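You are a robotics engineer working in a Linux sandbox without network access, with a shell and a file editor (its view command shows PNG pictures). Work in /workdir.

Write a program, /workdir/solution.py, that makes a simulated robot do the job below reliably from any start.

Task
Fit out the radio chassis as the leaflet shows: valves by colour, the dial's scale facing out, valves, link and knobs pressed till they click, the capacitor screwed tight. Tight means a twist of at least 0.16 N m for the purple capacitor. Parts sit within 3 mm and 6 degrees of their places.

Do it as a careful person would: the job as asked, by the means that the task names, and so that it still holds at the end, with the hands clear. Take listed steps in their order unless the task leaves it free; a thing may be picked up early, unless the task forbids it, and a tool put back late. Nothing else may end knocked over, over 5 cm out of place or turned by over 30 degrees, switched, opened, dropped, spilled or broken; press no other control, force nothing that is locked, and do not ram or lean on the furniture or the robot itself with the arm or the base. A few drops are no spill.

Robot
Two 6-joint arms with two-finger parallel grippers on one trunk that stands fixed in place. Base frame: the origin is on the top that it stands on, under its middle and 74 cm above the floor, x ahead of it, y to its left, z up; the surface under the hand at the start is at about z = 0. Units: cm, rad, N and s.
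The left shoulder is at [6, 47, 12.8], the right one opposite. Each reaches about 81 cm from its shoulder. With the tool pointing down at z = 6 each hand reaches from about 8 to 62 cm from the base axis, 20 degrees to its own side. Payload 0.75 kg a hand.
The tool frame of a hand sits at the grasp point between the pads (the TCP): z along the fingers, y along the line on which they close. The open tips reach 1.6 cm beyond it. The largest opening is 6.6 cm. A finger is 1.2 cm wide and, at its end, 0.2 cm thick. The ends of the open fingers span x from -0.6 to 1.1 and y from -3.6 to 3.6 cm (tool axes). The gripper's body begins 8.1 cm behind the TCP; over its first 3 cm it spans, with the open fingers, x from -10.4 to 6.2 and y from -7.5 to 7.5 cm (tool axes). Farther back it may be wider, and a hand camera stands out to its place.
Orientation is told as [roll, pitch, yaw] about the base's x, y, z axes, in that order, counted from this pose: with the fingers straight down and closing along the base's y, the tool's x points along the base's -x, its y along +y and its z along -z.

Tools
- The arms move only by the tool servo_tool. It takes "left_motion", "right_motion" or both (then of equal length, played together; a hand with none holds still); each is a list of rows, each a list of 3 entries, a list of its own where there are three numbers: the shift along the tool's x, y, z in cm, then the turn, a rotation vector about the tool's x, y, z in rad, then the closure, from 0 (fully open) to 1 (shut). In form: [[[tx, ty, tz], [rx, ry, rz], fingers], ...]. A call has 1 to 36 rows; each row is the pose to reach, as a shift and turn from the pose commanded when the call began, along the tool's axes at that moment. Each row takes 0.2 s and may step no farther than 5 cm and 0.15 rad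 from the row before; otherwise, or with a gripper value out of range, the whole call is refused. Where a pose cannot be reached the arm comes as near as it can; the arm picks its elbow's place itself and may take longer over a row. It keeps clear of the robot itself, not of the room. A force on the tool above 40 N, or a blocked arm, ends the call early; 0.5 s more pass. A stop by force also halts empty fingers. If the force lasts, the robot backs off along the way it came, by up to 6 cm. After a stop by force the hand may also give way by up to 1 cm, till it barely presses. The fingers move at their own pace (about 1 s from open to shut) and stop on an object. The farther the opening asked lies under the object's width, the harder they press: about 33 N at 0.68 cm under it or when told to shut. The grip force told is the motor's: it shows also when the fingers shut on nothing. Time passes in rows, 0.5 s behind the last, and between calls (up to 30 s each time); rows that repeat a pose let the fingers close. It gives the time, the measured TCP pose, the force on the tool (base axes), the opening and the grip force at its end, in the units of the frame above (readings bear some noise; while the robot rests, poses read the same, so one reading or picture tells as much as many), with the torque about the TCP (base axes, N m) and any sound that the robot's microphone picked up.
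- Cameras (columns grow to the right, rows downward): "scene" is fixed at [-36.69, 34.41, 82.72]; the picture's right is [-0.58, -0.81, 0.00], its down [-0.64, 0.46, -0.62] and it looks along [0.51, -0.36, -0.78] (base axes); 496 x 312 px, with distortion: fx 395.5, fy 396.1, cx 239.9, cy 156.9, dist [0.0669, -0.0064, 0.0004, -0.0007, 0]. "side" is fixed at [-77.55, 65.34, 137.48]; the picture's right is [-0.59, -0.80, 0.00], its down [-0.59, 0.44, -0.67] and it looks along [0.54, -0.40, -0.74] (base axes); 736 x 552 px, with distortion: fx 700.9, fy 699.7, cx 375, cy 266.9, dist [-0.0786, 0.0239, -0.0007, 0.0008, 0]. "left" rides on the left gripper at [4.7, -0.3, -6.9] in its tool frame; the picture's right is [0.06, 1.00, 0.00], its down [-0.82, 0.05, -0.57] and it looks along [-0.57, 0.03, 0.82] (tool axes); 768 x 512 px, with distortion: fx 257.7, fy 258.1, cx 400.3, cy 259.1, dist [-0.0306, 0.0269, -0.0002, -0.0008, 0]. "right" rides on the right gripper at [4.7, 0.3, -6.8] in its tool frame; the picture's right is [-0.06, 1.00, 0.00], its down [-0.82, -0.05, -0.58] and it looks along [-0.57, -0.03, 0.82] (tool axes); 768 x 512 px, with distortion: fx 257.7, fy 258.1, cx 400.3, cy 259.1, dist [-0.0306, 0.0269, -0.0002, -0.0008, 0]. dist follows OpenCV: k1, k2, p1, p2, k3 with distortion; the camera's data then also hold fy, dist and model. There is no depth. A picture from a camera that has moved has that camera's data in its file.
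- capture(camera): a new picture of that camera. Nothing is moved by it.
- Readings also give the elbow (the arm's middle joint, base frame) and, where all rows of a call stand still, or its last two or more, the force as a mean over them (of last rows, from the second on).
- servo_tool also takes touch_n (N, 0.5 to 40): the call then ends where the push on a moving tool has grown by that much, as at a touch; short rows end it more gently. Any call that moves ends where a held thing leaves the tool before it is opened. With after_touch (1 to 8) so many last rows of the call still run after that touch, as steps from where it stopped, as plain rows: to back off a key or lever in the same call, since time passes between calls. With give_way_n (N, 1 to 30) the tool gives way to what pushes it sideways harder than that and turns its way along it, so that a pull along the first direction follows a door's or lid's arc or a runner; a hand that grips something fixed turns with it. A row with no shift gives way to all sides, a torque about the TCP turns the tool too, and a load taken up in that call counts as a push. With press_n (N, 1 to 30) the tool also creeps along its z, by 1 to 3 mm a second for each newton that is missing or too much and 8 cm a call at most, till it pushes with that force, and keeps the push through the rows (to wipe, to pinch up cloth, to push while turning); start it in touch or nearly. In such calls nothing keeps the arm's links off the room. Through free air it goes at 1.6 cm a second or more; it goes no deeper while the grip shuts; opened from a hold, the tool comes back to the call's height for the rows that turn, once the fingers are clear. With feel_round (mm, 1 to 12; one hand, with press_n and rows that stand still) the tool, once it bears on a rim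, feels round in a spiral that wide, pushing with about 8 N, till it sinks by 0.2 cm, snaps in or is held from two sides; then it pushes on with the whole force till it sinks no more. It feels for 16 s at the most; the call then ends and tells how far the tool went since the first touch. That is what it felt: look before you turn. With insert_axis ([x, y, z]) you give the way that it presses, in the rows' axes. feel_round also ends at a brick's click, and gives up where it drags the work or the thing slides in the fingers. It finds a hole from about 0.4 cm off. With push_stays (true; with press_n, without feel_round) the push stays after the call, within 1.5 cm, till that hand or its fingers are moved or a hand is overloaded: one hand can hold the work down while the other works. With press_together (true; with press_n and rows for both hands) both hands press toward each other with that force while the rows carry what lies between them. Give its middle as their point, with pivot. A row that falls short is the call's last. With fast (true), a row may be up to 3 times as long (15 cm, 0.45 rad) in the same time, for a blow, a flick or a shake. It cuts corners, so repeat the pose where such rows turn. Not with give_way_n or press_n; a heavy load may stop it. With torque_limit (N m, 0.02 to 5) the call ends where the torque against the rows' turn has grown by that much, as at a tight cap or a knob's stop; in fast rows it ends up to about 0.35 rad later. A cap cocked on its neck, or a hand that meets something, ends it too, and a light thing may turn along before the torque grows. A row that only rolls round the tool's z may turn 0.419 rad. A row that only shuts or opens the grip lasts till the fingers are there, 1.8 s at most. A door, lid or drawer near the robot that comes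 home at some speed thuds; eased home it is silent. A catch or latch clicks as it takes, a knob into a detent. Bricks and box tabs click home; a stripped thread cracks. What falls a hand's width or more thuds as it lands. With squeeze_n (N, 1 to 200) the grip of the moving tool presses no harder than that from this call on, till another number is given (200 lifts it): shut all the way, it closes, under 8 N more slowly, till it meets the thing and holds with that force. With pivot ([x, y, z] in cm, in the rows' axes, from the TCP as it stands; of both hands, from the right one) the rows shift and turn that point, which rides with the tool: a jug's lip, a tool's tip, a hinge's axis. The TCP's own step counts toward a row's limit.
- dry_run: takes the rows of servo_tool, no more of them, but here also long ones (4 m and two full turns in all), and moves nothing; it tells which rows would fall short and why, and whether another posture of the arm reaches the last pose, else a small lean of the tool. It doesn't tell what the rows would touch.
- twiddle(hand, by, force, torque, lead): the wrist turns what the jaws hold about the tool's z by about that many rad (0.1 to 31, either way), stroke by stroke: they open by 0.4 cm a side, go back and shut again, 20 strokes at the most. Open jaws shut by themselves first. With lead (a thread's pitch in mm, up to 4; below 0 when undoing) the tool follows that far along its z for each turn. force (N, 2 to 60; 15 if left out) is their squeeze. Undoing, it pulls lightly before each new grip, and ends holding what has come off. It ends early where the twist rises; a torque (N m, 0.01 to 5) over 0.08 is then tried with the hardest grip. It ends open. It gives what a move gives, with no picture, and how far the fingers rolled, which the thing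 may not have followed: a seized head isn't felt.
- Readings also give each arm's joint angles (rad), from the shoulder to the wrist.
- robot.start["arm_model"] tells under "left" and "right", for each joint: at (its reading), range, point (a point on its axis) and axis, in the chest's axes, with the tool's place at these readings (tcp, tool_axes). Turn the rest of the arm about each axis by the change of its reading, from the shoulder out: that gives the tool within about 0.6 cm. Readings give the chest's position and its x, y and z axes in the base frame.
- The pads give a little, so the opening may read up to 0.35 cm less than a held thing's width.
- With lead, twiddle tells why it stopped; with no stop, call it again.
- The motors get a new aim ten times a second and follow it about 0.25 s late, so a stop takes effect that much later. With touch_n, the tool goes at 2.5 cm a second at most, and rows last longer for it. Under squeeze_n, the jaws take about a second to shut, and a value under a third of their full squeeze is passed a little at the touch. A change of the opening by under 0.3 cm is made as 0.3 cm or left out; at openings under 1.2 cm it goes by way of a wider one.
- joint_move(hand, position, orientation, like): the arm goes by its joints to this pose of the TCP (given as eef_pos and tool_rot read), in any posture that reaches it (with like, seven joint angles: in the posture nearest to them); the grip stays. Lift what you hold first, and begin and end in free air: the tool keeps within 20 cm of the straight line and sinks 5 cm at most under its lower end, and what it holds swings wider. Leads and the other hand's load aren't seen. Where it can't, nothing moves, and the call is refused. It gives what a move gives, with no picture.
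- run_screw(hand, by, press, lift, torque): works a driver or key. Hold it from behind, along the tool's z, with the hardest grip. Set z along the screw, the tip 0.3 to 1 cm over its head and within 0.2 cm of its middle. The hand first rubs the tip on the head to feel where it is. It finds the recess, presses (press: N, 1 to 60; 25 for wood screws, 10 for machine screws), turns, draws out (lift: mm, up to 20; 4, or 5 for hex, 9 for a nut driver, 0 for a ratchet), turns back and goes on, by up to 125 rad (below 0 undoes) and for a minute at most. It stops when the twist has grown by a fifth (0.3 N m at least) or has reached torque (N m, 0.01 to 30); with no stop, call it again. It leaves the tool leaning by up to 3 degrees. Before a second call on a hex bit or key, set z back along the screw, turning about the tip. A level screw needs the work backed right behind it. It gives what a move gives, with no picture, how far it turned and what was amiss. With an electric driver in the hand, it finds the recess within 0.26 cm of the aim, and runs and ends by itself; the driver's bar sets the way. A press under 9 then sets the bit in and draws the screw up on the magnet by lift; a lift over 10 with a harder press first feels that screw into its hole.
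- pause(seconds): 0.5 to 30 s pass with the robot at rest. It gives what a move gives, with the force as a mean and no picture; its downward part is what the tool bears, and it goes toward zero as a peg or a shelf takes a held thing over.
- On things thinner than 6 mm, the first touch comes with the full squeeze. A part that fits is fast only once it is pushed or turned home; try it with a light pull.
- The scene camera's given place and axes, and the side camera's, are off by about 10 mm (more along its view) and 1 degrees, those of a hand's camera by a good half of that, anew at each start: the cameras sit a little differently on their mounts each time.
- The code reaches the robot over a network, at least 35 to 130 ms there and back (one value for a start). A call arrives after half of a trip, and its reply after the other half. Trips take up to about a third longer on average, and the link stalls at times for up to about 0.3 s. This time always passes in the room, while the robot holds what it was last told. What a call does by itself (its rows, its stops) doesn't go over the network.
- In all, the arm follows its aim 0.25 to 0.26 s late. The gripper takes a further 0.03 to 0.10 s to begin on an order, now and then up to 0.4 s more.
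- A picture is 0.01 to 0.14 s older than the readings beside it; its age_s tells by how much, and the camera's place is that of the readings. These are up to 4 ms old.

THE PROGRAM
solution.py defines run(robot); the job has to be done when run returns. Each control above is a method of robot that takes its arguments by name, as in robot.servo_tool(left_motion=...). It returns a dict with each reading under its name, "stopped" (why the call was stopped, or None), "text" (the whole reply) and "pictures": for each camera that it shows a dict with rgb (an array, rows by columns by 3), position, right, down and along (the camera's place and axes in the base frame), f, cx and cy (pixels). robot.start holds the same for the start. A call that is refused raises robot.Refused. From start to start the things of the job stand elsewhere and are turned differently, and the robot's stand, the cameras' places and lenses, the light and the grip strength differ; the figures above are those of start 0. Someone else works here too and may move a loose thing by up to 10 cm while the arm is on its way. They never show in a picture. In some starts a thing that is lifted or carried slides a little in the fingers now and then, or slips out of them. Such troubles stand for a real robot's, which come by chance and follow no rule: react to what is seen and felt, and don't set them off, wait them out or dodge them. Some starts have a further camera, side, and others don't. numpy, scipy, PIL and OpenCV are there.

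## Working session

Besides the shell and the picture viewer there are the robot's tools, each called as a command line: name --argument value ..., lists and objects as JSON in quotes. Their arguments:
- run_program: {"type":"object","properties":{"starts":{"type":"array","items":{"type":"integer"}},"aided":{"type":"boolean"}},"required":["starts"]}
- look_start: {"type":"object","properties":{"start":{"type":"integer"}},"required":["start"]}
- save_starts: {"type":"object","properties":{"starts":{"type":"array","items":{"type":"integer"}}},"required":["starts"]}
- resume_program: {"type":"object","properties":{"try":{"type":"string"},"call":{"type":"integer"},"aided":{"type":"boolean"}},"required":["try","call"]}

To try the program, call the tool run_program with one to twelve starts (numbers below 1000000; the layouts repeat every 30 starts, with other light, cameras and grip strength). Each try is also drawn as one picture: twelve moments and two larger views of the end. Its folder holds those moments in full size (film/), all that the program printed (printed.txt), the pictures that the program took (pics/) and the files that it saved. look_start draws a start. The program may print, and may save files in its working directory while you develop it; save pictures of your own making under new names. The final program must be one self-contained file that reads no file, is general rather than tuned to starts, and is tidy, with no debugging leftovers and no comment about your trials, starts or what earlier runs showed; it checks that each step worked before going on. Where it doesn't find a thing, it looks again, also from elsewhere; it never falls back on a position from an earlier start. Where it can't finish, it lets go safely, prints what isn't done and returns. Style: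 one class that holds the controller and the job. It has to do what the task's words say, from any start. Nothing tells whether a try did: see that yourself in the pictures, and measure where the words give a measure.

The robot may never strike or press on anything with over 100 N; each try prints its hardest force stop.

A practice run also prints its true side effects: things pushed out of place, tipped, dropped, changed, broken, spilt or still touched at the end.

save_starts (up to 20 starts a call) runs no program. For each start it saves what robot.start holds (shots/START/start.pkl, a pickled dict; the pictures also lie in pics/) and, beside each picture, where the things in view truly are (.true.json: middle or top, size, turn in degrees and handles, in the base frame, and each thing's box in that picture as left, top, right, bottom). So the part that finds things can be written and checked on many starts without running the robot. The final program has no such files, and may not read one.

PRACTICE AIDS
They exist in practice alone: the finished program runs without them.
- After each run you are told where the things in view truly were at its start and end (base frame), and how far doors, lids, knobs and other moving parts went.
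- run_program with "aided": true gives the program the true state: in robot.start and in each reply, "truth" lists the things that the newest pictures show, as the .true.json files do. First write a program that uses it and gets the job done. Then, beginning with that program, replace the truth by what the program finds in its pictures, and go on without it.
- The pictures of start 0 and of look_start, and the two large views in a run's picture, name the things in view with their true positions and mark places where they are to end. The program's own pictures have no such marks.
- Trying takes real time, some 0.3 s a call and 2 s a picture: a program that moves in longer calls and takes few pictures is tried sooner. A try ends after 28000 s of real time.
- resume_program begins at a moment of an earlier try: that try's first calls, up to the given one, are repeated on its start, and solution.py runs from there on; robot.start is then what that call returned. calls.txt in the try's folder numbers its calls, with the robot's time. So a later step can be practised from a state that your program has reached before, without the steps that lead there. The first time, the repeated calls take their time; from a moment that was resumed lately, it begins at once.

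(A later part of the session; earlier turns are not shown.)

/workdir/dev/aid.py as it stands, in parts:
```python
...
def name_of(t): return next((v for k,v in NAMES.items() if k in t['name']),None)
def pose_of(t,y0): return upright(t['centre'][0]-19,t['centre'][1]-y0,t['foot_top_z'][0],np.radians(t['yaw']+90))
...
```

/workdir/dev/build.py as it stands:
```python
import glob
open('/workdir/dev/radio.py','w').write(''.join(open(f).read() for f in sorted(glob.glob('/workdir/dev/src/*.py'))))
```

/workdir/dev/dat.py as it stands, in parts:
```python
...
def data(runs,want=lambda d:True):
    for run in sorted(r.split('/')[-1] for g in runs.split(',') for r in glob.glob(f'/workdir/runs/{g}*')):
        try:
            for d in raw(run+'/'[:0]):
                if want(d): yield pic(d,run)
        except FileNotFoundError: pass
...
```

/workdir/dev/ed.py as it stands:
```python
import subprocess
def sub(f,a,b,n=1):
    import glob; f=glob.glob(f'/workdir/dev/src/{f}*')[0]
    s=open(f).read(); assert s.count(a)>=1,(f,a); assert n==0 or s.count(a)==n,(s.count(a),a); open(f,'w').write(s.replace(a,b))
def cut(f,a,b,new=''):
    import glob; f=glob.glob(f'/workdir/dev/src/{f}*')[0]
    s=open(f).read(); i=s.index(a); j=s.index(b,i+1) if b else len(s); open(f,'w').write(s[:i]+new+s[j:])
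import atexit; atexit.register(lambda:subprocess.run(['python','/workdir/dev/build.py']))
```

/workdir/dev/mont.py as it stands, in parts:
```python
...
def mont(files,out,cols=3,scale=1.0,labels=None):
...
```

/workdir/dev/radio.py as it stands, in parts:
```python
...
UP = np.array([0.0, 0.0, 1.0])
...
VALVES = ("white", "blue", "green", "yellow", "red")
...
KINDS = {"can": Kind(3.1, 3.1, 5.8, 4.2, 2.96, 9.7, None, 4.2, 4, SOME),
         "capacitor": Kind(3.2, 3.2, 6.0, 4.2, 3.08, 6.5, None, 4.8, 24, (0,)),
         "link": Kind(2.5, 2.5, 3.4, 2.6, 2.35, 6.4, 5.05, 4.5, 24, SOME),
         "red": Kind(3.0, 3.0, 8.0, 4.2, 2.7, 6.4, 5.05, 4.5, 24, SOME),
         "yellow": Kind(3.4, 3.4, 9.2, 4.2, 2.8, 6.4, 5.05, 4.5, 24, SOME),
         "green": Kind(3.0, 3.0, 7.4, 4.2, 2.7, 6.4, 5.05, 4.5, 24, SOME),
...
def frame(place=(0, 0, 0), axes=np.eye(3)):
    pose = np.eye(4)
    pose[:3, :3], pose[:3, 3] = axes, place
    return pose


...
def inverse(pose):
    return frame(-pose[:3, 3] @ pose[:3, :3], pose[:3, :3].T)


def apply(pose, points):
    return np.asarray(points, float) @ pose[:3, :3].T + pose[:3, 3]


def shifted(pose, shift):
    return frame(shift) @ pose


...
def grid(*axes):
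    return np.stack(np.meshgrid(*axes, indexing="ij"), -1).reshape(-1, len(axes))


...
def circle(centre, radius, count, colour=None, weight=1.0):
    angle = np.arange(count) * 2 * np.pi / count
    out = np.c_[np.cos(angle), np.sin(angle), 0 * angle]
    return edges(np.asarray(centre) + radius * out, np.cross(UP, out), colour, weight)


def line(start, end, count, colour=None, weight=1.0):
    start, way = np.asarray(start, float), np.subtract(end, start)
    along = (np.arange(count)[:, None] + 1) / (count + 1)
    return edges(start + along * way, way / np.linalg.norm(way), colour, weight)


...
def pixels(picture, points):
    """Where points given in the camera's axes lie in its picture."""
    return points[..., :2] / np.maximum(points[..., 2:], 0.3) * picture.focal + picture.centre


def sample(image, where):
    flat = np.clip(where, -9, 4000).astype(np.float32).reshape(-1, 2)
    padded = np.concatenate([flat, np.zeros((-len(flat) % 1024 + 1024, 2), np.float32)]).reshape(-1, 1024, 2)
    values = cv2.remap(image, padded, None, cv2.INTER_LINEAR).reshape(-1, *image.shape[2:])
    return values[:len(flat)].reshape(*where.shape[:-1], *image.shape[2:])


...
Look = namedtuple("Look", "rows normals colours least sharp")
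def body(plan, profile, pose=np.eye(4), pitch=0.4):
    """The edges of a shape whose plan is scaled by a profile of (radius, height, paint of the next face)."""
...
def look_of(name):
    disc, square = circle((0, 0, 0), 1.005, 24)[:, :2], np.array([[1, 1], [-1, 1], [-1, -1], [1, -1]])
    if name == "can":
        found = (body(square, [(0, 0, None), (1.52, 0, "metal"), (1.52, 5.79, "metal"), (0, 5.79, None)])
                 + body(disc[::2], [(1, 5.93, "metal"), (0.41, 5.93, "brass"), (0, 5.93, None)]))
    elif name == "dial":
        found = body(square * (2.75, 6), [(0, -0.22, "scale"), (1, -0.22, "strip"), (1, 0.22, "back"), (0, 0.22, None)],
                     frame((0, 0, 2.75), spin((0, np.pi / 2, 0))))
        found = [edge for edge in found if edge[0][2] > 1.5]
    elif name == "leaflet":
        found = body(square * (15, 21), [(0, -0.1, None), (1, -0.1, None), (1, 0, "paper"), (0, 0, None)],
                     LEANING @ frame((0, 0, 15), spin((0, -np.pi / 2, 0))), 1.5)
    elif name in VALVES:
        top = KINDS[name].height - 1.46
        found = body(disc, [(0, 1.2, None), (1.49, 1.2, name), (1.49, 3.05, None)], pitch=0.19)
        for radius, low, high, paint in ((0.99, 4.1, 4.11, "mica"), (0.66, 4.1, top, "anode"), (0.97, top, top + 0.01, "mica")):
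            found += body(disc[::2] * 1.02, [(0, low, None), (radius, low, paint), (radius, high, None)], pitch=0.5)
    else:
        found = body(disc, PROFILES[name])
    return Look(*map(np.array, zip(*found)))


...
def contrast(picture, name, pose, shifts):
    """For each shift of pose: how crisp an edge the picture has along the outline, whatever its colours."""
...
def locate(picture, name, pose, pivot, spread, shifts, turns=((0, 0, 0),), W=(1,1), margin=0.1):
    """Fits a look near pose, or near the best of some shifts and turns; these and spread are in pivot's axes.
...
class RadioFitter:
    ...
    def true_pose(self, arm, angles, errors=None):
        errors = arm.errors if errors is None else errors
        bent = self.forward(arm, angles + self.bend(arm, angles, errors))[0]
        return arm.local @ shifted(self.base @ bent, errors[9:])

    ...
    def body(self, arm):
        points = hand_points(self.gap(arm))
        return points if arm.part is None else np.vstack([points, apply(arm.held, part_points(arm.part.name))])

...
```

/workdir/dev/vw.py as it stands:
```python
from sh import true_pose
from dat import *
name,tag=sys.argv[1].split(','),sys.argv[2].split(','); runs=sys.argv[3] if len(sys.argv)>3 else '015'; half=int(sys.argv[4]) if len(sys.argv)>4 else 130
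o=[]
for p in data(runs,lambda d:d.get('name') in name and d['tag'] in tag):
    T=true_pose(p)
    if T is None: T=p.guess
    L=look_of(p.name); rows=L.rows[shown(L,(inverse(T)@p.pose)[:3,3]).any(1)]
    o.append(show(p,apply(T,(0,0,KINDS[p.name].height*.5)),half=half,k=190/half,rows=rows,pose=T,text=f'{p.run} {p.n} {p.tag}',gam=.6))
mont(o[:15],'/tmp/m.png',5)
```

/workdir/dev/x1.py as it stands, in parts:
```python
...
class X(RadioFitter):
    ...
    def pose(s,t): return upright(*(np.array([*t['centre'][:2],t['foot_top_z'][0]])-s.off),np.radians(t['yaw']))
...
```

View /tmp/m.png

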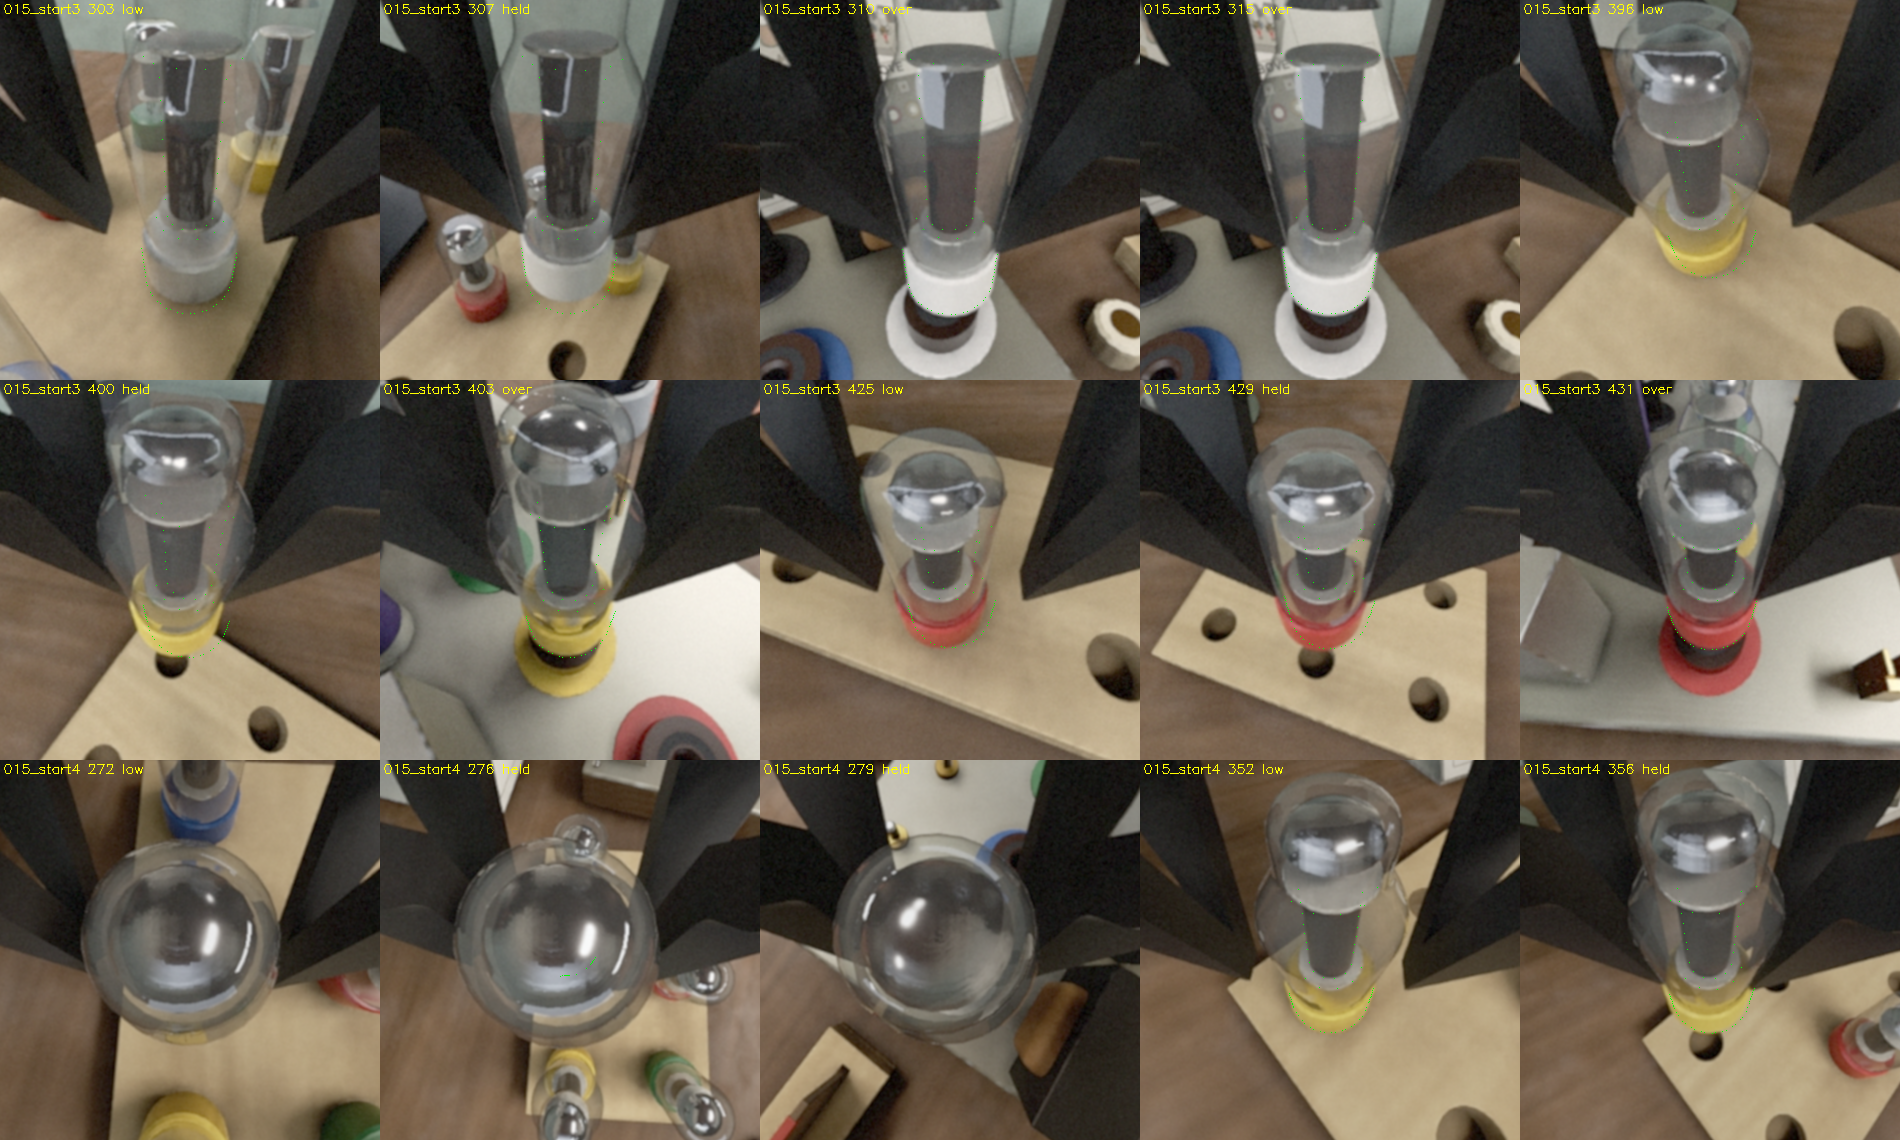

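```bash
cd /workdir/dev; grep -h "PLAN white\|PLAN blue\|PLAN yellow" ../runs/015*/say.txt | cut -c1-90 | sort; cat > rv.py <<'E'
from dat import *
best={}
for p in data('014,015',lambda d:d['tag'] in('over','home','low')):
    for t in p.truth:
        n=name_of(t)
        if n in VALVES and t['tilt']<1:
            T=pose_of(t,p.y0); T[2,3]=t['centre'][2]-t['size'][2]/2; h=KINDS[n].height
            eye=p.pose[:3,3]-apply(T,(0,0,h*.7)); d=np.linalg.norm(eye)
            pts=apply(inverse(p.pose)@T,grid((-1.8,1.8),(-1.8,1.8),(2,h+.3)))
            if pts[:,2].min()>1 and sample(p.clear,pixels(p,pts)).min()>0 and 5<d<16: best.setdefault(n,[]).append((eye[2]/d+d/60,p,T)); best[n]=sorted(best[n],key=lambda x:x[0])[:2]
o=[]
for j in range(2):
  for n in VALVES:
    s,p,T=best[n][j]; eye=p.pose[:3,3]-T[:3,3]; r=np.cross(UP,eye); r/=np.linalg.norm(r)
    g=grid(np.arange(10.5,0,-.02),np.arange(-2.5,2.5,.02)); X=T[:3,3]+g[:,:1]*UP+g[:,1:]*r
    im=sample(p.rgb,pixels(p,apply(inverse(p.pose),X))).reshape(525,250,3); im=np.ascontiguousarray((255*(np.clip(im,0,255)/255)**.6).astype(np.uint8)[...,::-1])
    for z in range(11): cv2.line(im,(0,int((10.5-z)*50)),(12,int((10.5-z)*50)),(0,255,255)); cv2.putText(im,str(z),(14,int((10.5-z)*50)+4),0,.4,(0,255,255))
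    for x in(-2,-1,0,1,2):
        for z in np.arange(0,10.5,.5): im[min(524,int((10.5-z)*50)),int((x+2.5)*50)]=(0,255,0)
    cv2.putText(im,f'{n} {np.hypot(*eye[:2]):.1f} {eye[2]:.1f}',(40,14),0,.5,(0,255,255)); o.append(im)
mont(o,'/tmp/m.png',5,1.3)
E
python rv.py
```

```text
PLAN blue left lean -0.00 yaw -21/-75 cost 0.0 from [ 9.5 26.7  0.9] call 328 t 512 cpu 0.
PLAN blue left lean -0.00 yaw -43/-75 cost 0.0 from [ 5.  23.9  0.9] call 340 t 516 cpu 0.
PLAN blue left lean 0.28 yaw -12/-75 cost 1.1 from [ 9.5 21.3  0.9] call 262 t 408 cpu 0.4
PLAN blue left lean 0.28 yaw -63/-75 cost 1.0 from [ 7.6 23.3  0.9] call 294 t 466 cpu 0.5
PLAN blue left lean 0.28 yaw -66/-75 cost 1.1 from [ 9.3 24.   0.9] call 270 t 422 cpu 0.4
PLAN blue left lean 0.28 yaw -70/-75 cost 1.2 from [13.8 29.   0.9] call 259 t 429 cpu 0.5
PLAN blue left lean 0.28 yaw -71/-75 cost 1.1 from [11.3 23.9  0.9] call 301 t 458 cpu 0.5
PLAN blue left lean 0.28 yaw -71/-75 cost 1.1 from [11.8 25.9  0.9] call 326 t 483 cpu 0.5
PLAN blue left lean 0.28 yaw -72/-75 cost 1.1 from [ 5.7 24.9  0.9] call 298 t 457 cpu 0.5
PLAN white left lean -0.15 yaw -73/150 cost 2.8 from [ 6.3 30.   0.9] call 299 t 469 cpu 0
PLAN white left lean -0.42 yaw -70/120 cost 7.6 from [11.7 34.8  0.9] call 224 t 384 cpu 0
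PLAN white left lean -0.42 yaw -78/120 cost 7.6 from [ 6.3 29.4  0.9] call 266 t 425 cpu 0
PLAN white left lean -0.42 yaw -81/120 cost 7.7 from [ 8.4 30.1  0.9] call 242 t 382 cpu 0
PLAN white left lean -0.42 yaw -86/120 cost 7.3 from [11.4 32.1  0.9] call 295 t 443 cpu 0
PLAN white left lean -0.42 yaw -86/120 cost 7.4 from [10.9 30.1  0.9] call 268 t 416 cpu 0
PLAN white left lean -0.42 yaw -87/120 cost 7.3 from [ 5.4 31.1  0.9] call 267 t 414 cpu 0
PLAN white left lean 0.28 yaw 99/-30 cost 2.6 from [11.7 32.5  0.9] call 296 t 466 cpu 0.5
PLAN white left lean 0.46 yaw 93/-60 cost 7.7 from [ 9.2 27.5  0.9] call 231 t 362 cpu 0.3
PLAN yellow left lean -0.00 yaw -10/45 cost 0.3 from [ 9.6 40.7  0.9] call 315 t 506 cpu 0
PLAN yellow left lean -0.00 yaw -21/-135 cost 0.3 from [ 7.5 36.2  0.9] call 330 t 498 cpu
PLAN yellow left lean -0.00 yaw -26/-135 cost 0.3 from [10.9 38.3  0.9] call 405 t 572 cpu
PLAN yellow left lean -0.00 yaw -26/-90 cost 0.3 from [10.5 36.3  0.9] call 359 t 531 cpu 
PLAN yellow left lean -0.00 yaw -27/-135 cost 0.3 from [ 8.8 33.6  0.9] call 325 t 479 cpu
PLAN yellow left lean -0.00 yaw -27/-90 cost 0.3 from [ 5.1 37.3  0.9] call 369 t 541 cpu 
PLAN yellow left lean -0.00 yaw -33/-135 cost 0.2 from [ 5.  35.5  0.9] call 346 t 538 cpu
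PLAN yellow left lean -0.00 yaw 2/45 cost 0.3 from [ 7.7 36.   0.9] call 408 t 598 cpu 0.6
PLAN yellow left lean -0.00 yaw 9/-135 cost 0.2 from [14.  38.3  0.9] call 389 t 583 cpu 0
```

View /tmp/m.png

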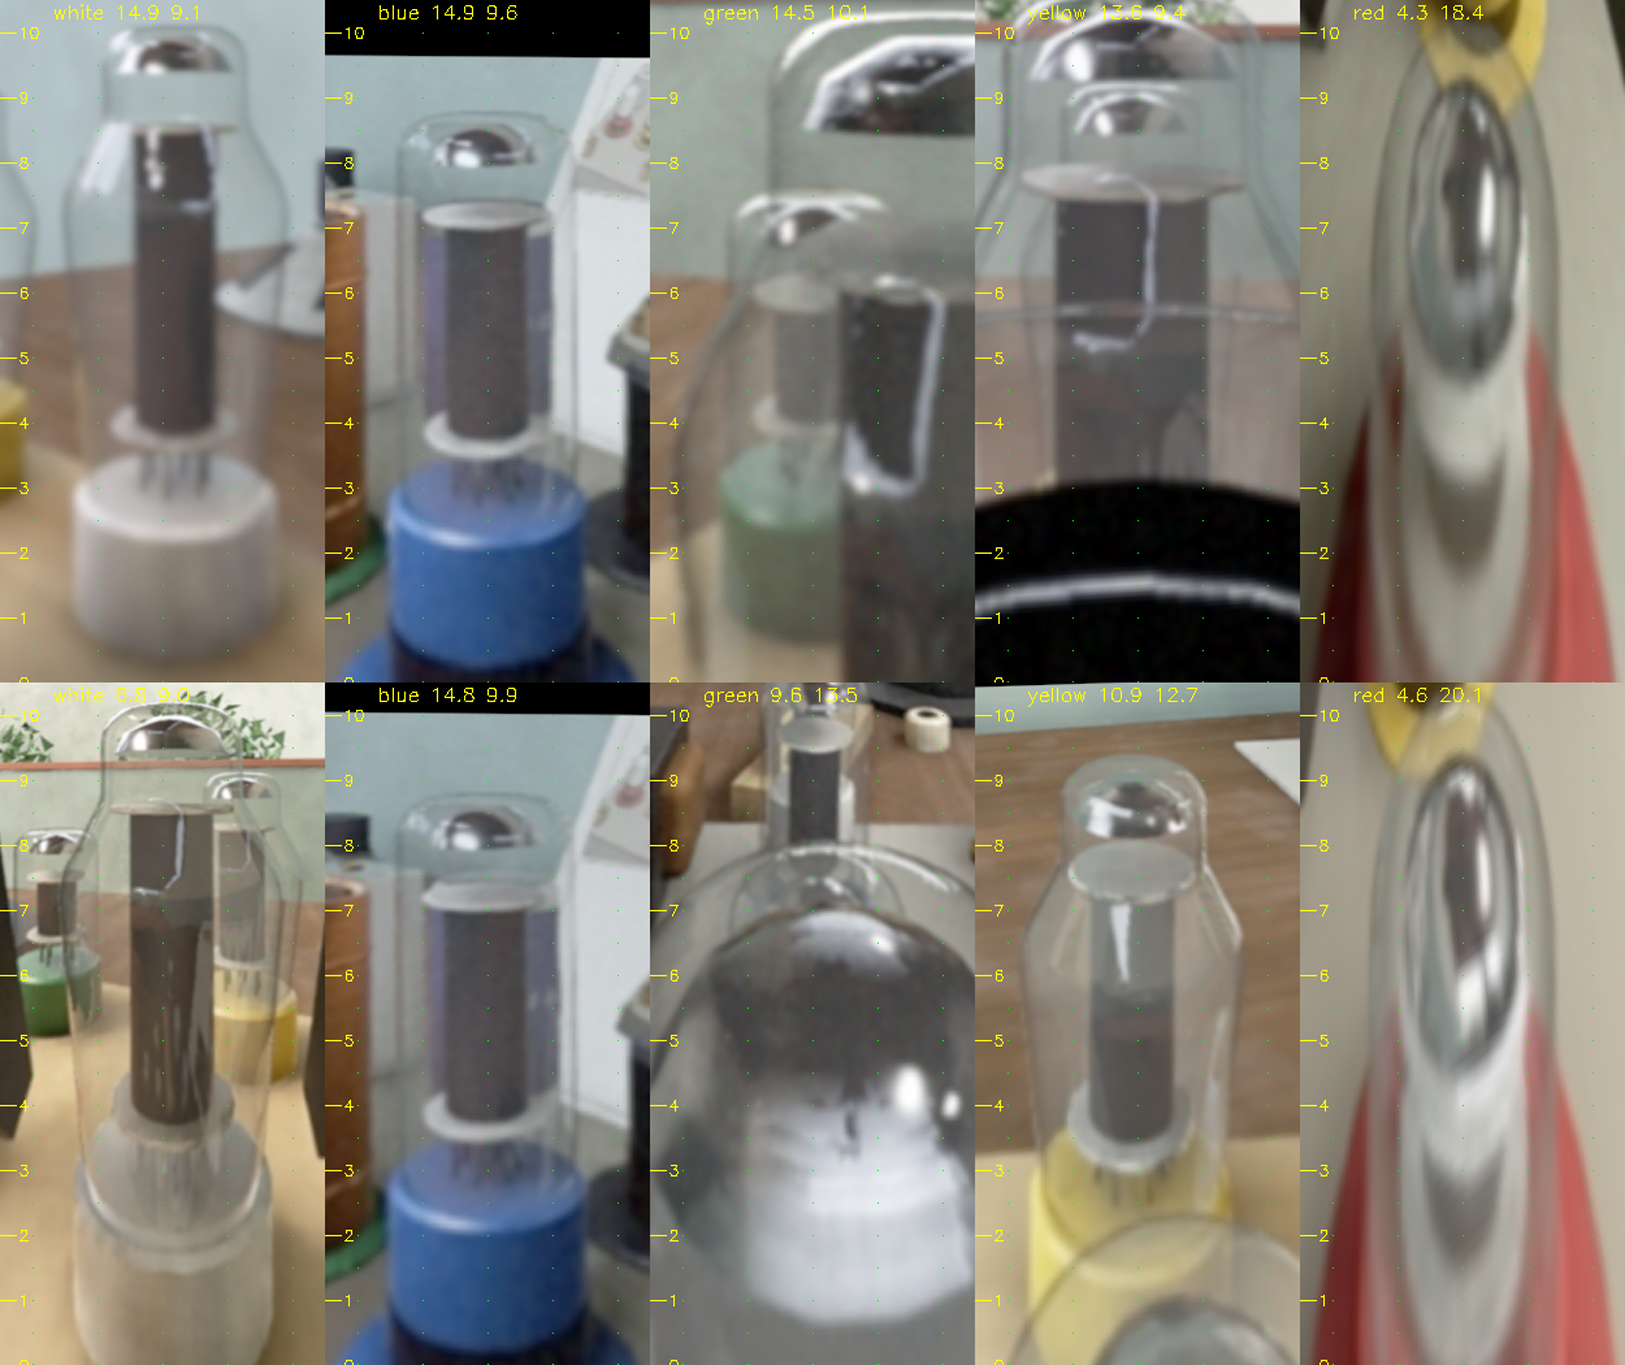

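```bash
cd /workdir/dev; python - <<'E'
from ed import *
cut('3w','''        top = KINDS[name].height - 1.46''','''    else:
        found = body(disc, PROFILES''','''        top, bulge = KINDS[name].height, KINDS[name].width > 3.2
        found = body(disc, [(0, 1.2, None), (1.49, 1.2, name), (1.49, 3.05, None)], pitch=0.19)
        for radius, low, high, paint in ((0.99, 4.1, 4.11, "mica"), (0.66, 4.1, top - 1.46, "anode"),
                                         (0.97, top - 1.46, top - 1.45, "mica")):
            found += body(disc[::2] * 1.02, [(0, low, None), (radius, low, paint), (radius, high, None)], pitch=0.5)
        cap = [(0, top - 0.6), (0.86, top - 0.6), (0.72, top - 0.35), (0.4, top - 0.17), (0, top - 0.12)]
        glass = ([(1.7, 0.715 * top), (1.1, top - 1.35), (1.1, top - 0.45), (0.8, top - 0.1)] if bulge
                 else [(1.37, top - 0.75), (1.05, top - 0.25)])
        for profile in (cap, [(1.36, 3.05), *glass, (0, top)]):
            found += body(disc, [(*corner, None) for corner in profile], pitch=0.8)
''')
E
python lo3.py red,yellow,green,blue,white "[(1,1),(1,3),(0,1)]" close,low;  python vw.py white,yellow,red close,low,held,over 015_start[4] 170
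```

```text
red   close (1, 1) 10 score [0.28 0.29 0.32] med [-0.09  0.05  0.1 ] err [0.14 0.34 0.37] absent [0.07 0.11 0.13]
red   close (1, 3) 10 score [0.35 0.36 0.38] med [-0.09  0.04  0.1 ] err [0.14 0.34 0.37] absent [0.1  0.14 0.14]
red   close (0, 1) 10 score [0.41 0.43 0.47] med [-0.09  0.05  0.1 ] err [0.14 0.34 0.36] absent [0.14 0.18 0.23]
red   low (1, 1) 10 score [0.35 0.35 0.41] med [-0.01  0.02  0.04] err [0.17 0.32 0.32] absent [0. 0. 0.]
red   low (1, 3) 10 score [0.38 0.39 0.43] med [-0.    0.02  0.04] err [0.17 0.31 0.33] absent [0. 0. 0.]
red   low (0, 1) 10 score [0.41 0.42 0.43] med [-0.02  0.01  0.05] err [0.15 0.31 0.33] absent [0. 0. 0.]
yello close (1, 1) 10 score [0.28 0.29 0.3 ] med [-0.15  0.14  0.01] err [0.26 0.41 0.5 ] absent [0.05 0.07 0.07]
yello close (1, 3) 10 score [0.32 0.33 0.34] med [-0.15  0.13 -0.02] err [0.26 0.41 0.5 ] absent [0.09 0.1  0.11]
yello close (0, 1) 10 score [0.35 0.36 0.38] med [-0.15  0.14  0.  ] err [0.26 0.41 0.49] absent [0.09 0.2  0.27]
yello low (1, 1) 10 score [0.35 0.38 0.41] med [-0.08  0.09  0.01] err [0.19 0.39 0.42] absent [0. 0. 0.]
yello low (1, 3) 10 score [0.39 0.39 0.42] med [-0.08  0.08  0.01] err [0.19 0.39 0.41] absent [0. 0. 0.]
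yello low (0, 1) 10 score [0.37 0.39 0.41] med [-0.09  0.09  0.01] err [0.2  0.39 0.4 ] absent [0. 0. 0.]
green close (1, 1) 10 score [0.36 0.37 0.4 ] med [-0.16  0.1   0.14] err [0.21 0.44 0.45] absent [0.07 0.11 0.14]
green close (1, 3) 10 score [0.38 0.39 0.43] med [-0.16  0.1   0.13] err [0.21 0.43 0.45] absent [0.1  0.13 0.14]
green close (0, 1) 10 score [0.39 0.41 0.44] med [-0.16  0.1   0.14] err [0.21 0.43 0.45] absent [0.16 0.19 0.23]
green low (1, 1) 10 score [0.41 0.41 0.46] med [-0.03  0.04  0.03] err [0.15 0.3  0.33] absent [0. 0. 0.]
green low (1, 3) 10 score [0.38 0.4  0.44] med [-0.03  0.03  0.04] err [0.14 0.29 0.35] absent [0. 0. 0.]
green low (0, 1) 10 score [0.38 0.39 0.41] med [-0.03  0.03  0.03] err [0.14 0.29 0.34] absent [0. 0. 0.]
blue  close (1, 1) 10 score [0.34 0.34 0.36] med [-0.07  0.04 -0.01] err [0.15 0.24 0.26] absent [0.06 0.09 0.09]
blue  close (1, 3) 10 score [0.37 0.38 0.39] med [-0.07  0.04 -0.01] err [0.15 0.23 0.26] absent [0.07 0.1  0.1 ]
blue  close (0, 1) 10 score [0.39 0.39 0.41] med [-0.08  0.04 -0.02] err [0.15 0.22 0.27] absent [0.1  0.14 0.14]
blue  low (1, 1) 10 score [0.34 0.37 0.49] med [ 0.04 -0.01 -0.03] err [0.12 0.25 0.36] absent [0. 0. 0.]
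blue  low (1, 3) 10 score [0.37 0.43 0.46] med [ 0.04 -0.01 -0.03] err [0.12 0.22 0.36] absent [0. 0. 0.]
blue  low (0, 1) 10 score [0.43 0.44 0.46] med [ 0.03 -0.   -0.02] err [0.13 0.21 0.36] absent [0. 0. 0.]
white close (1, 1) 10 score [0.12 0.17 0.27] med [-0.05  0.02  0.06] err [0.24 0.32 0.48] absent [0.07 0.11 0.17]
white close (1, 3) 10 score [0.22 0.27 0.34] med [-0.08 -0.01  0.11] err [0.21 0.41 0.47] absent [0.08 0.11 0.12]
white close (0, 1) 10 score [0.39 0.39 0.42] med [-0.11 -0.01  0.14] err [0.21 0.27 0.29] absent [0.11 0.16 0.19]
white low (1, 1) 10 score [0.05 0.08 0.21] med [ 0.07 -0.08  0.01] err [0.28 0.38 0.51] absent [0. 0. 0.]
white low (1, 3) 10 score [0.13 0.14 0.23] med [ 0.1  -0.05  0.02] err [0.26 0.52 0.53] absent [0. 0. 0.]
white low (0, 1) 10 score [0.14 0.25 0.35] med [ 0.1  -0.02  0.  ] err [0.22 0.32 0.34] absent [0. 0. 0.]
```

View /tmp/m.png

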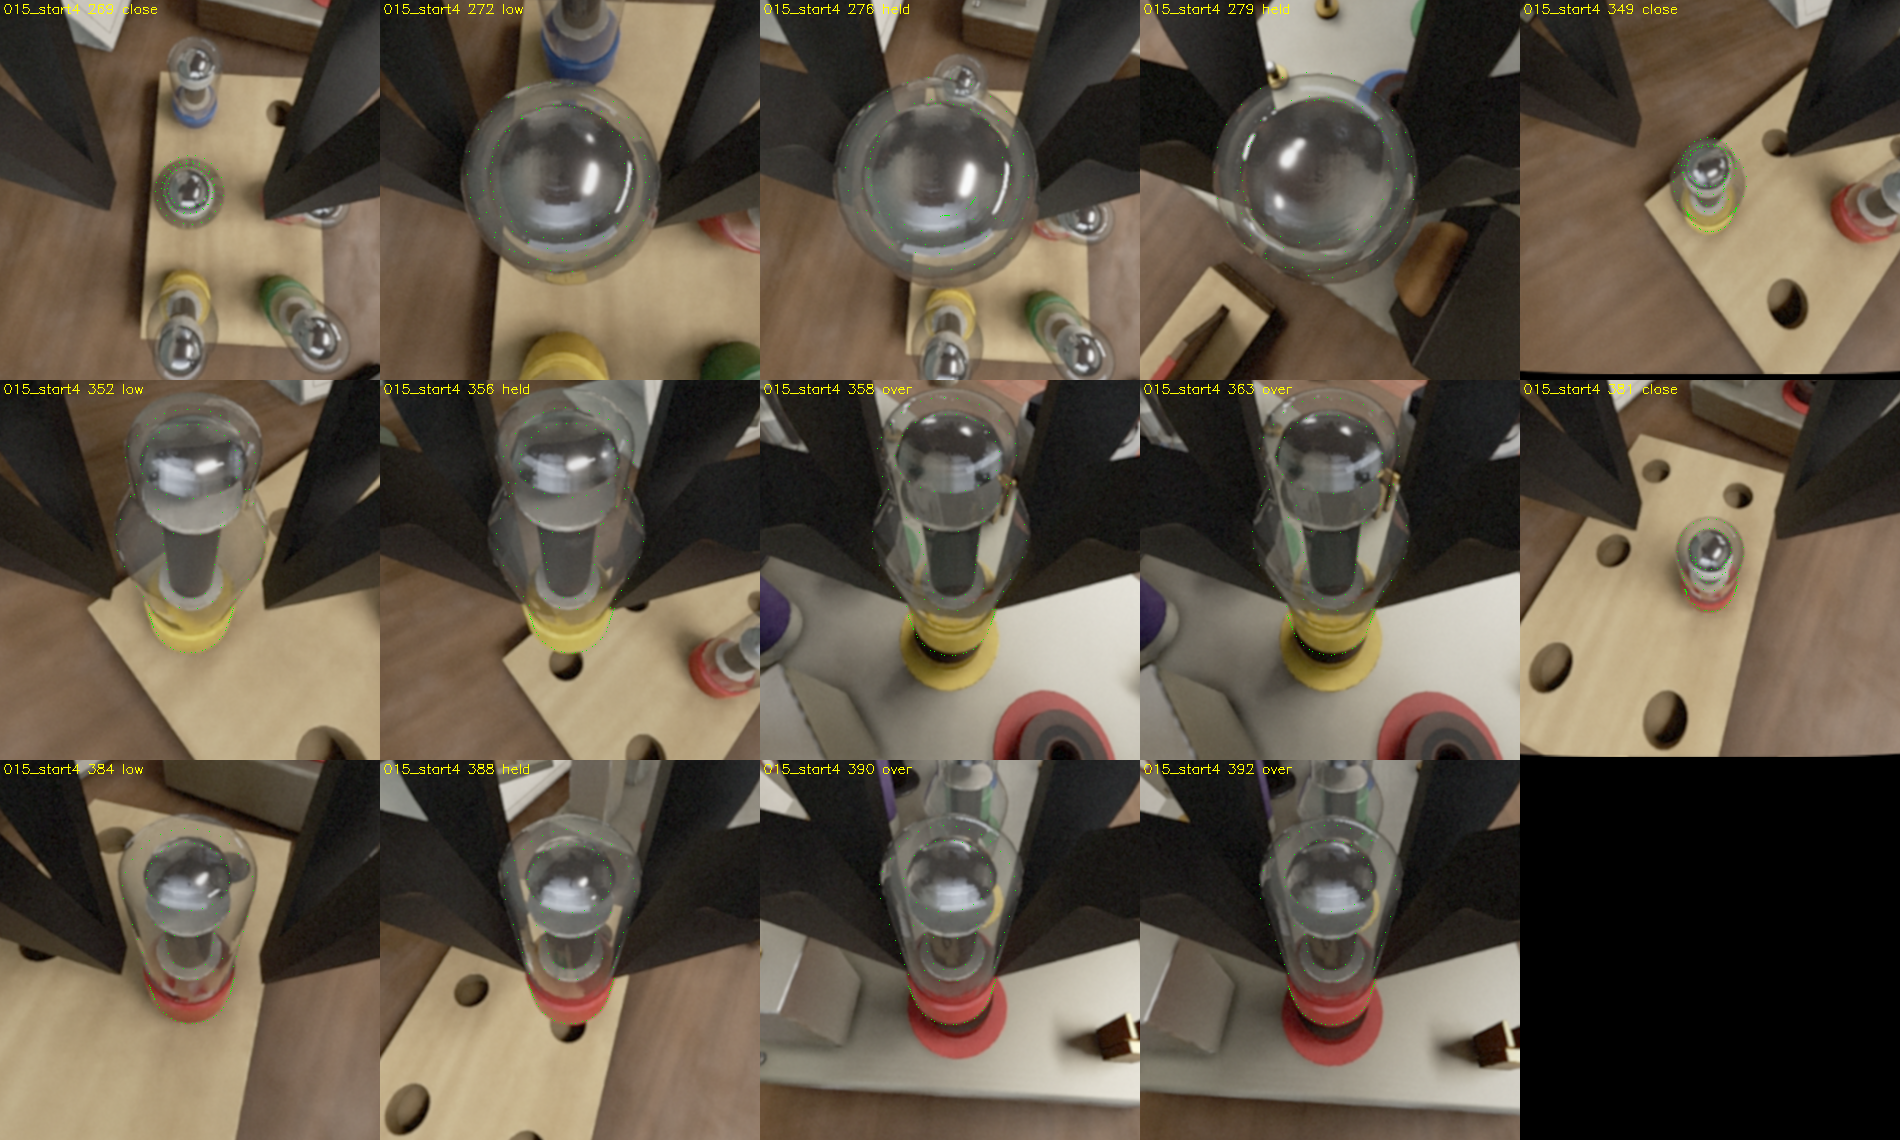

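```bash
cd /workdir/dev; cat > vf.py <<'E'
from sh import true_pose
from dat import *
import radio
disc=circle((0,0,0),1.005,24)[:,:2]
def mk(name,g):
    g=SimpleNamespace(**g); top=KINDS[name].height+g.dt; bulge=KINDS[name].width>3.2
    found = body(disc, [(0, g.b0, None), (g.rb, g.b0, name), (g.rb, g.b1, None)], pitch=0.19)
    for radius, low, high, paint in ((g.rm, g.zm, g.zm+.01, "mica"), (g.ra, g.zm, top - g.zt, "anode"),(g.rt, top - g.zt, top - g.zt+.01, "mica")):
        found += body(disc[::2] * 1.02, [(0, low, None), (radius, low, paint), (radius, high, None)], pitch=0.5)
    cap = [(0, top - g.c0), (g.rc, top - g.c0), (g.rc1, top - g.c1), (0.4, top - g.c2), (0, top - g.c2+.05)]
    glass = ([(g.r1, g.z1 * top), (g.r2, top - g.z2), (g.r2, top - g.z3), (g.r4, top - g.z4)] if bulge else [(g.r2, top - g.z3), (g.r4, top - g.z4)])
    for profile in (cap, [(g.r0, 3.05), *glass, (0, top)]): found += body(disc, [(*c, None) for c in profile], pitch=0.8)
    return Look(*map(np.array,zip(*found)))
names=sys.argv[1].split(',')
G=dict(dt=0,b0=1.2,b1=3.05,rb=1.49,rm=.99,zm=4.1,ra=.66,zt=1.46,rt=.97,c0=.6,rc=.86,rc1=.72,c1=.35,c2=.17,r0=1.36)
G.update(dict(r1=1.7,z1=.715,r2=1.1,z2=1.35,z3=.45,r4=.8,z4=.1) if names[0] in('white','yellow') else dict(r2=1.37,z3=.75,r4=1.05,z4=.25))
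P=[]
for p in data('015',lambda d:d.get('name') in names and d['tag'] in('over','low','held','close')):
    T=true_pose(p)
    if T is not None: p.T=T; p.rgb=p.rgb.astype(np.float32); P.append(p)
    if len(P)>110: break
L={}; radio.look_of=lambda n:L[n]
sh=grid(*[(-.02,0,.02)]*2,(-.03,0,.03))
def score(g):
    for n in names: L[n]=mk(n,g)
    return np.mean([contrast(p,p.name,p.T,sh).max() for p in P])
for it in range(3):
    score(G)
    for p in P:
        c=contrast(p,p.name,p.T,s:=grid(*[np.arange(-.3,.31,.05)]*3)*(1 if it==0 else .3)); g=shifted(p.T,s[c.argmax()]); pv=frame(apply(g,4.2*UP))
        p.T0=getattr(p,'T0',p.T); p.T=locate(p,p.name,g,pv,[.1,.1,.1,.008,.008,1e-4],np.zeros((1,3)),W=(0,1))[0]
    b=score(G); print(it,b,{n:np.median([(p.T-p.T0)[2,3] for p in P if p.name==n and p.tag=='over']).round(2) for n in names})
    for k in G:
        for d in (.04,-.04):
            d*=.15 if k=='z1' else .5 if k[0]=='r' else 1
            while (s:=score({**G,k:G[k]+d}))>b+2e-4: b=s; G[k]+=d
    print(b,{k:round(v,3) for k,v in G.items()},flush=True)
E
(python vf.py white > /tmp/a.txt; python vf.py yellow >> /tmp/a.txt) & python vf.py red,green,blue; wait; cat /tmp/a.txt
```

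```text
0 0.4666729715501169 {'red': np.float64(0.05), 'green': np.float64(-0.02), 'blue': np.float64(-0.11)}
0.4889469804033578 {'dt': 0, 'b0': 1.24, 'b1': 3.05, 'rb': 1.49, 'rm': 1.01, 'zm': 4.06, 'ra': 0.64, 'zt': 1.46, 'rt': 0.97, 'c0': 0.64, 'rc': 0.88, 'rc1': 0.76, 'c1': 0.35, 'c2': 0.17, 'r0': 1.3, 'r2': 1.39, 'z3': 0.47, 'r4': 1.03, 'z4': 0.25}
1 0.4951263100070561 {'red': np.float64(0.08), 'green': np.float64(0.01), 'blue': np.float64(-0.06)}
0.5003540446231645 {'dt': 0, 'b0': 1.24, 'b1': 3.05, 'rb': 1.49, 'rm': 1.01, 'zm': 4.06, 'ra': 0.64, 'zt': 1.5, 'rt': 0.97, 'c0': 0.64, 'rc': 0.9, 'rc1': 0.76, 'c1': 0.35, 'c2': 0.17, 'r0': 1.3, 'r2': 1.39, 'z3': 0.47, 'r4': 1.03, 'z4': 0.25}
2 0.5007849887866745 {'red': np.float64(0.06), 'green': np.float64(-0.0), 'blue': np.float64(-0.05)}
0.5011644975215312 {'dt': 0, 'b0': 1.24, 'b1': 3.05, 'rb': 1.47, 'rm': 1.01, 'zm': 4.06, 'ra': 0.64, 'zt': 1.5, 'rt': 0.97, 'c0': 0.64, 'rc': 0.9, 'rc1': 0.76, 'c1': 0.35, 'c2': 0.17, 'r0': 1.3, 'r2': 1.39, 'z3': 0.47, 'r4': 1.03, 'z4': 0.25}
0 0.4227697923476591 {'white': np.float64(-0.08)}
0.43229302706356265 {'dt': 0, 'b0': 1.24, 'b1': 3.05, 'rb': 1.47, 'rm': 0.95, 'zm': 4.1, 'ra': 0.64, 'zt': 1.46, 'rt': 0.95, 'c0': 0.6, 'rc': 0.86, 'rc1': 0.74, 'c1': 0.35, 'c2': 0.09, 'r0': 1.36, 'r1': 1.7, 'z1': 0.715, 'r2': 1.1, 'z2': 1.35, 'z3': 0.45, 'r4': 0.86, 'z4': 0.1}
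1 0.43185444799406136 {'white': np.float64(-0.06)}
0.43684668226606144 {'dt': 0, 'b0': 1.28, 'b1': 3.01, 'rb': 1.45, 'rm': 0.93, 'zm': 4.1, 'ra': 0.64, 'zt': 1.46, 'rt': 0.95, 'c0': 0.64, 'rc': 0.88, 'rc1': 0.74, 'c1': 0.35, 'c2': 0.09, 'r0': 1.36, 'r1': 1.72, 'z1': 0.721, 'r2': 1.1, 'z2': 1.31, 'z3': 0.45, 'r4': 0.86, 'z4': 0.06}
2 0.4441441740863009 {'white': np.float64(-0.03)}
0.4528421117695258 {'dt': 0, 'b0': 1.28, 'b1': 3.01, 'rb': 1.45, 'rm': 0.91, 'zm': 4.1, 'ra': 0.62, 'zt': 1.5, 'rt': 0.95, 'c0': 0.68, 'rc': 0.88, 'rc1': 0.74, 'c1': 0.35, 'c2': 0.13, 'r0': 1.32, 'r1': 1.74, 'z1': 0.727, 'r2': 1.1, 'z2': 1.27, 'z3': 0.45, 'r4': 0.86, 'z4': 0.02}
0 0.4424175547702139 {'yellow': np.float64(-0.01)}
0.46635408381112026 {'dt': 0, 'b0': 1.28, 'b1': 3.05, 'rb': 1.49, 'rm': 1.01, 'zm': 4.1, 'ra': 0.64, 'zt': 1.46, 'rt': 0.97, 'c0': 0.64, 'rc': 0.88, 'rc1': 0.76, 'c1': 0.35, 'c2': 0.17, 'r0': 1.34, 'r1': 1.72, 'z1': 0.715, 'r2': 1.06, 'z2': 1.35, 'z3': 0.45, 'r4': 0.9, 'z4': 0.1}
1 0.4792305078132572 {'yellow': np.float64(0.0)}
0.4834273882133454 {'dt': 0, 'b0': 1.32, 'b1': 3.05, 'rb': 1.47, 'rm': 0.99, 'zm': 4.1, 'ra': 0.64, 'zt': 1.46, 'rt': 0.97, 'c0': 0.64, 'rc': 0.9, 'rc1': 0.74, 'c1': 0.35, 'c2': 0.17, 'r0': 1.32, 'r1': 1.7, 'z1': 0.715, 'r2': 1.06, 'z2': 1.35, 'z3': 0.45, 'r4': 0.9, 'z4': 0.1}
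2 0.4876621715444962 {'yellow': np.float64(0.01)}
0.49340024114416264 {'dt': 0, 'b0': 1.32, 'b1': 3.05, 'rb': 1.45, 'rm': 0.99, 'zm': 4.1, 'ra': 0.64, 'zt': 1.5, 'rt': 0.97, 'c0': 0.68, 'rc': 0.88, 'rc1': 0.72, 'c1': 0.35, 'c2': 0.21, 'r0': 1.32, 'r1': 1.7, 'z1': 0.709, 'r2': 1.06, 'z2': 1.35, 'z3': 0.45, 'r4': 0.9, 'z4': 0.1}
```

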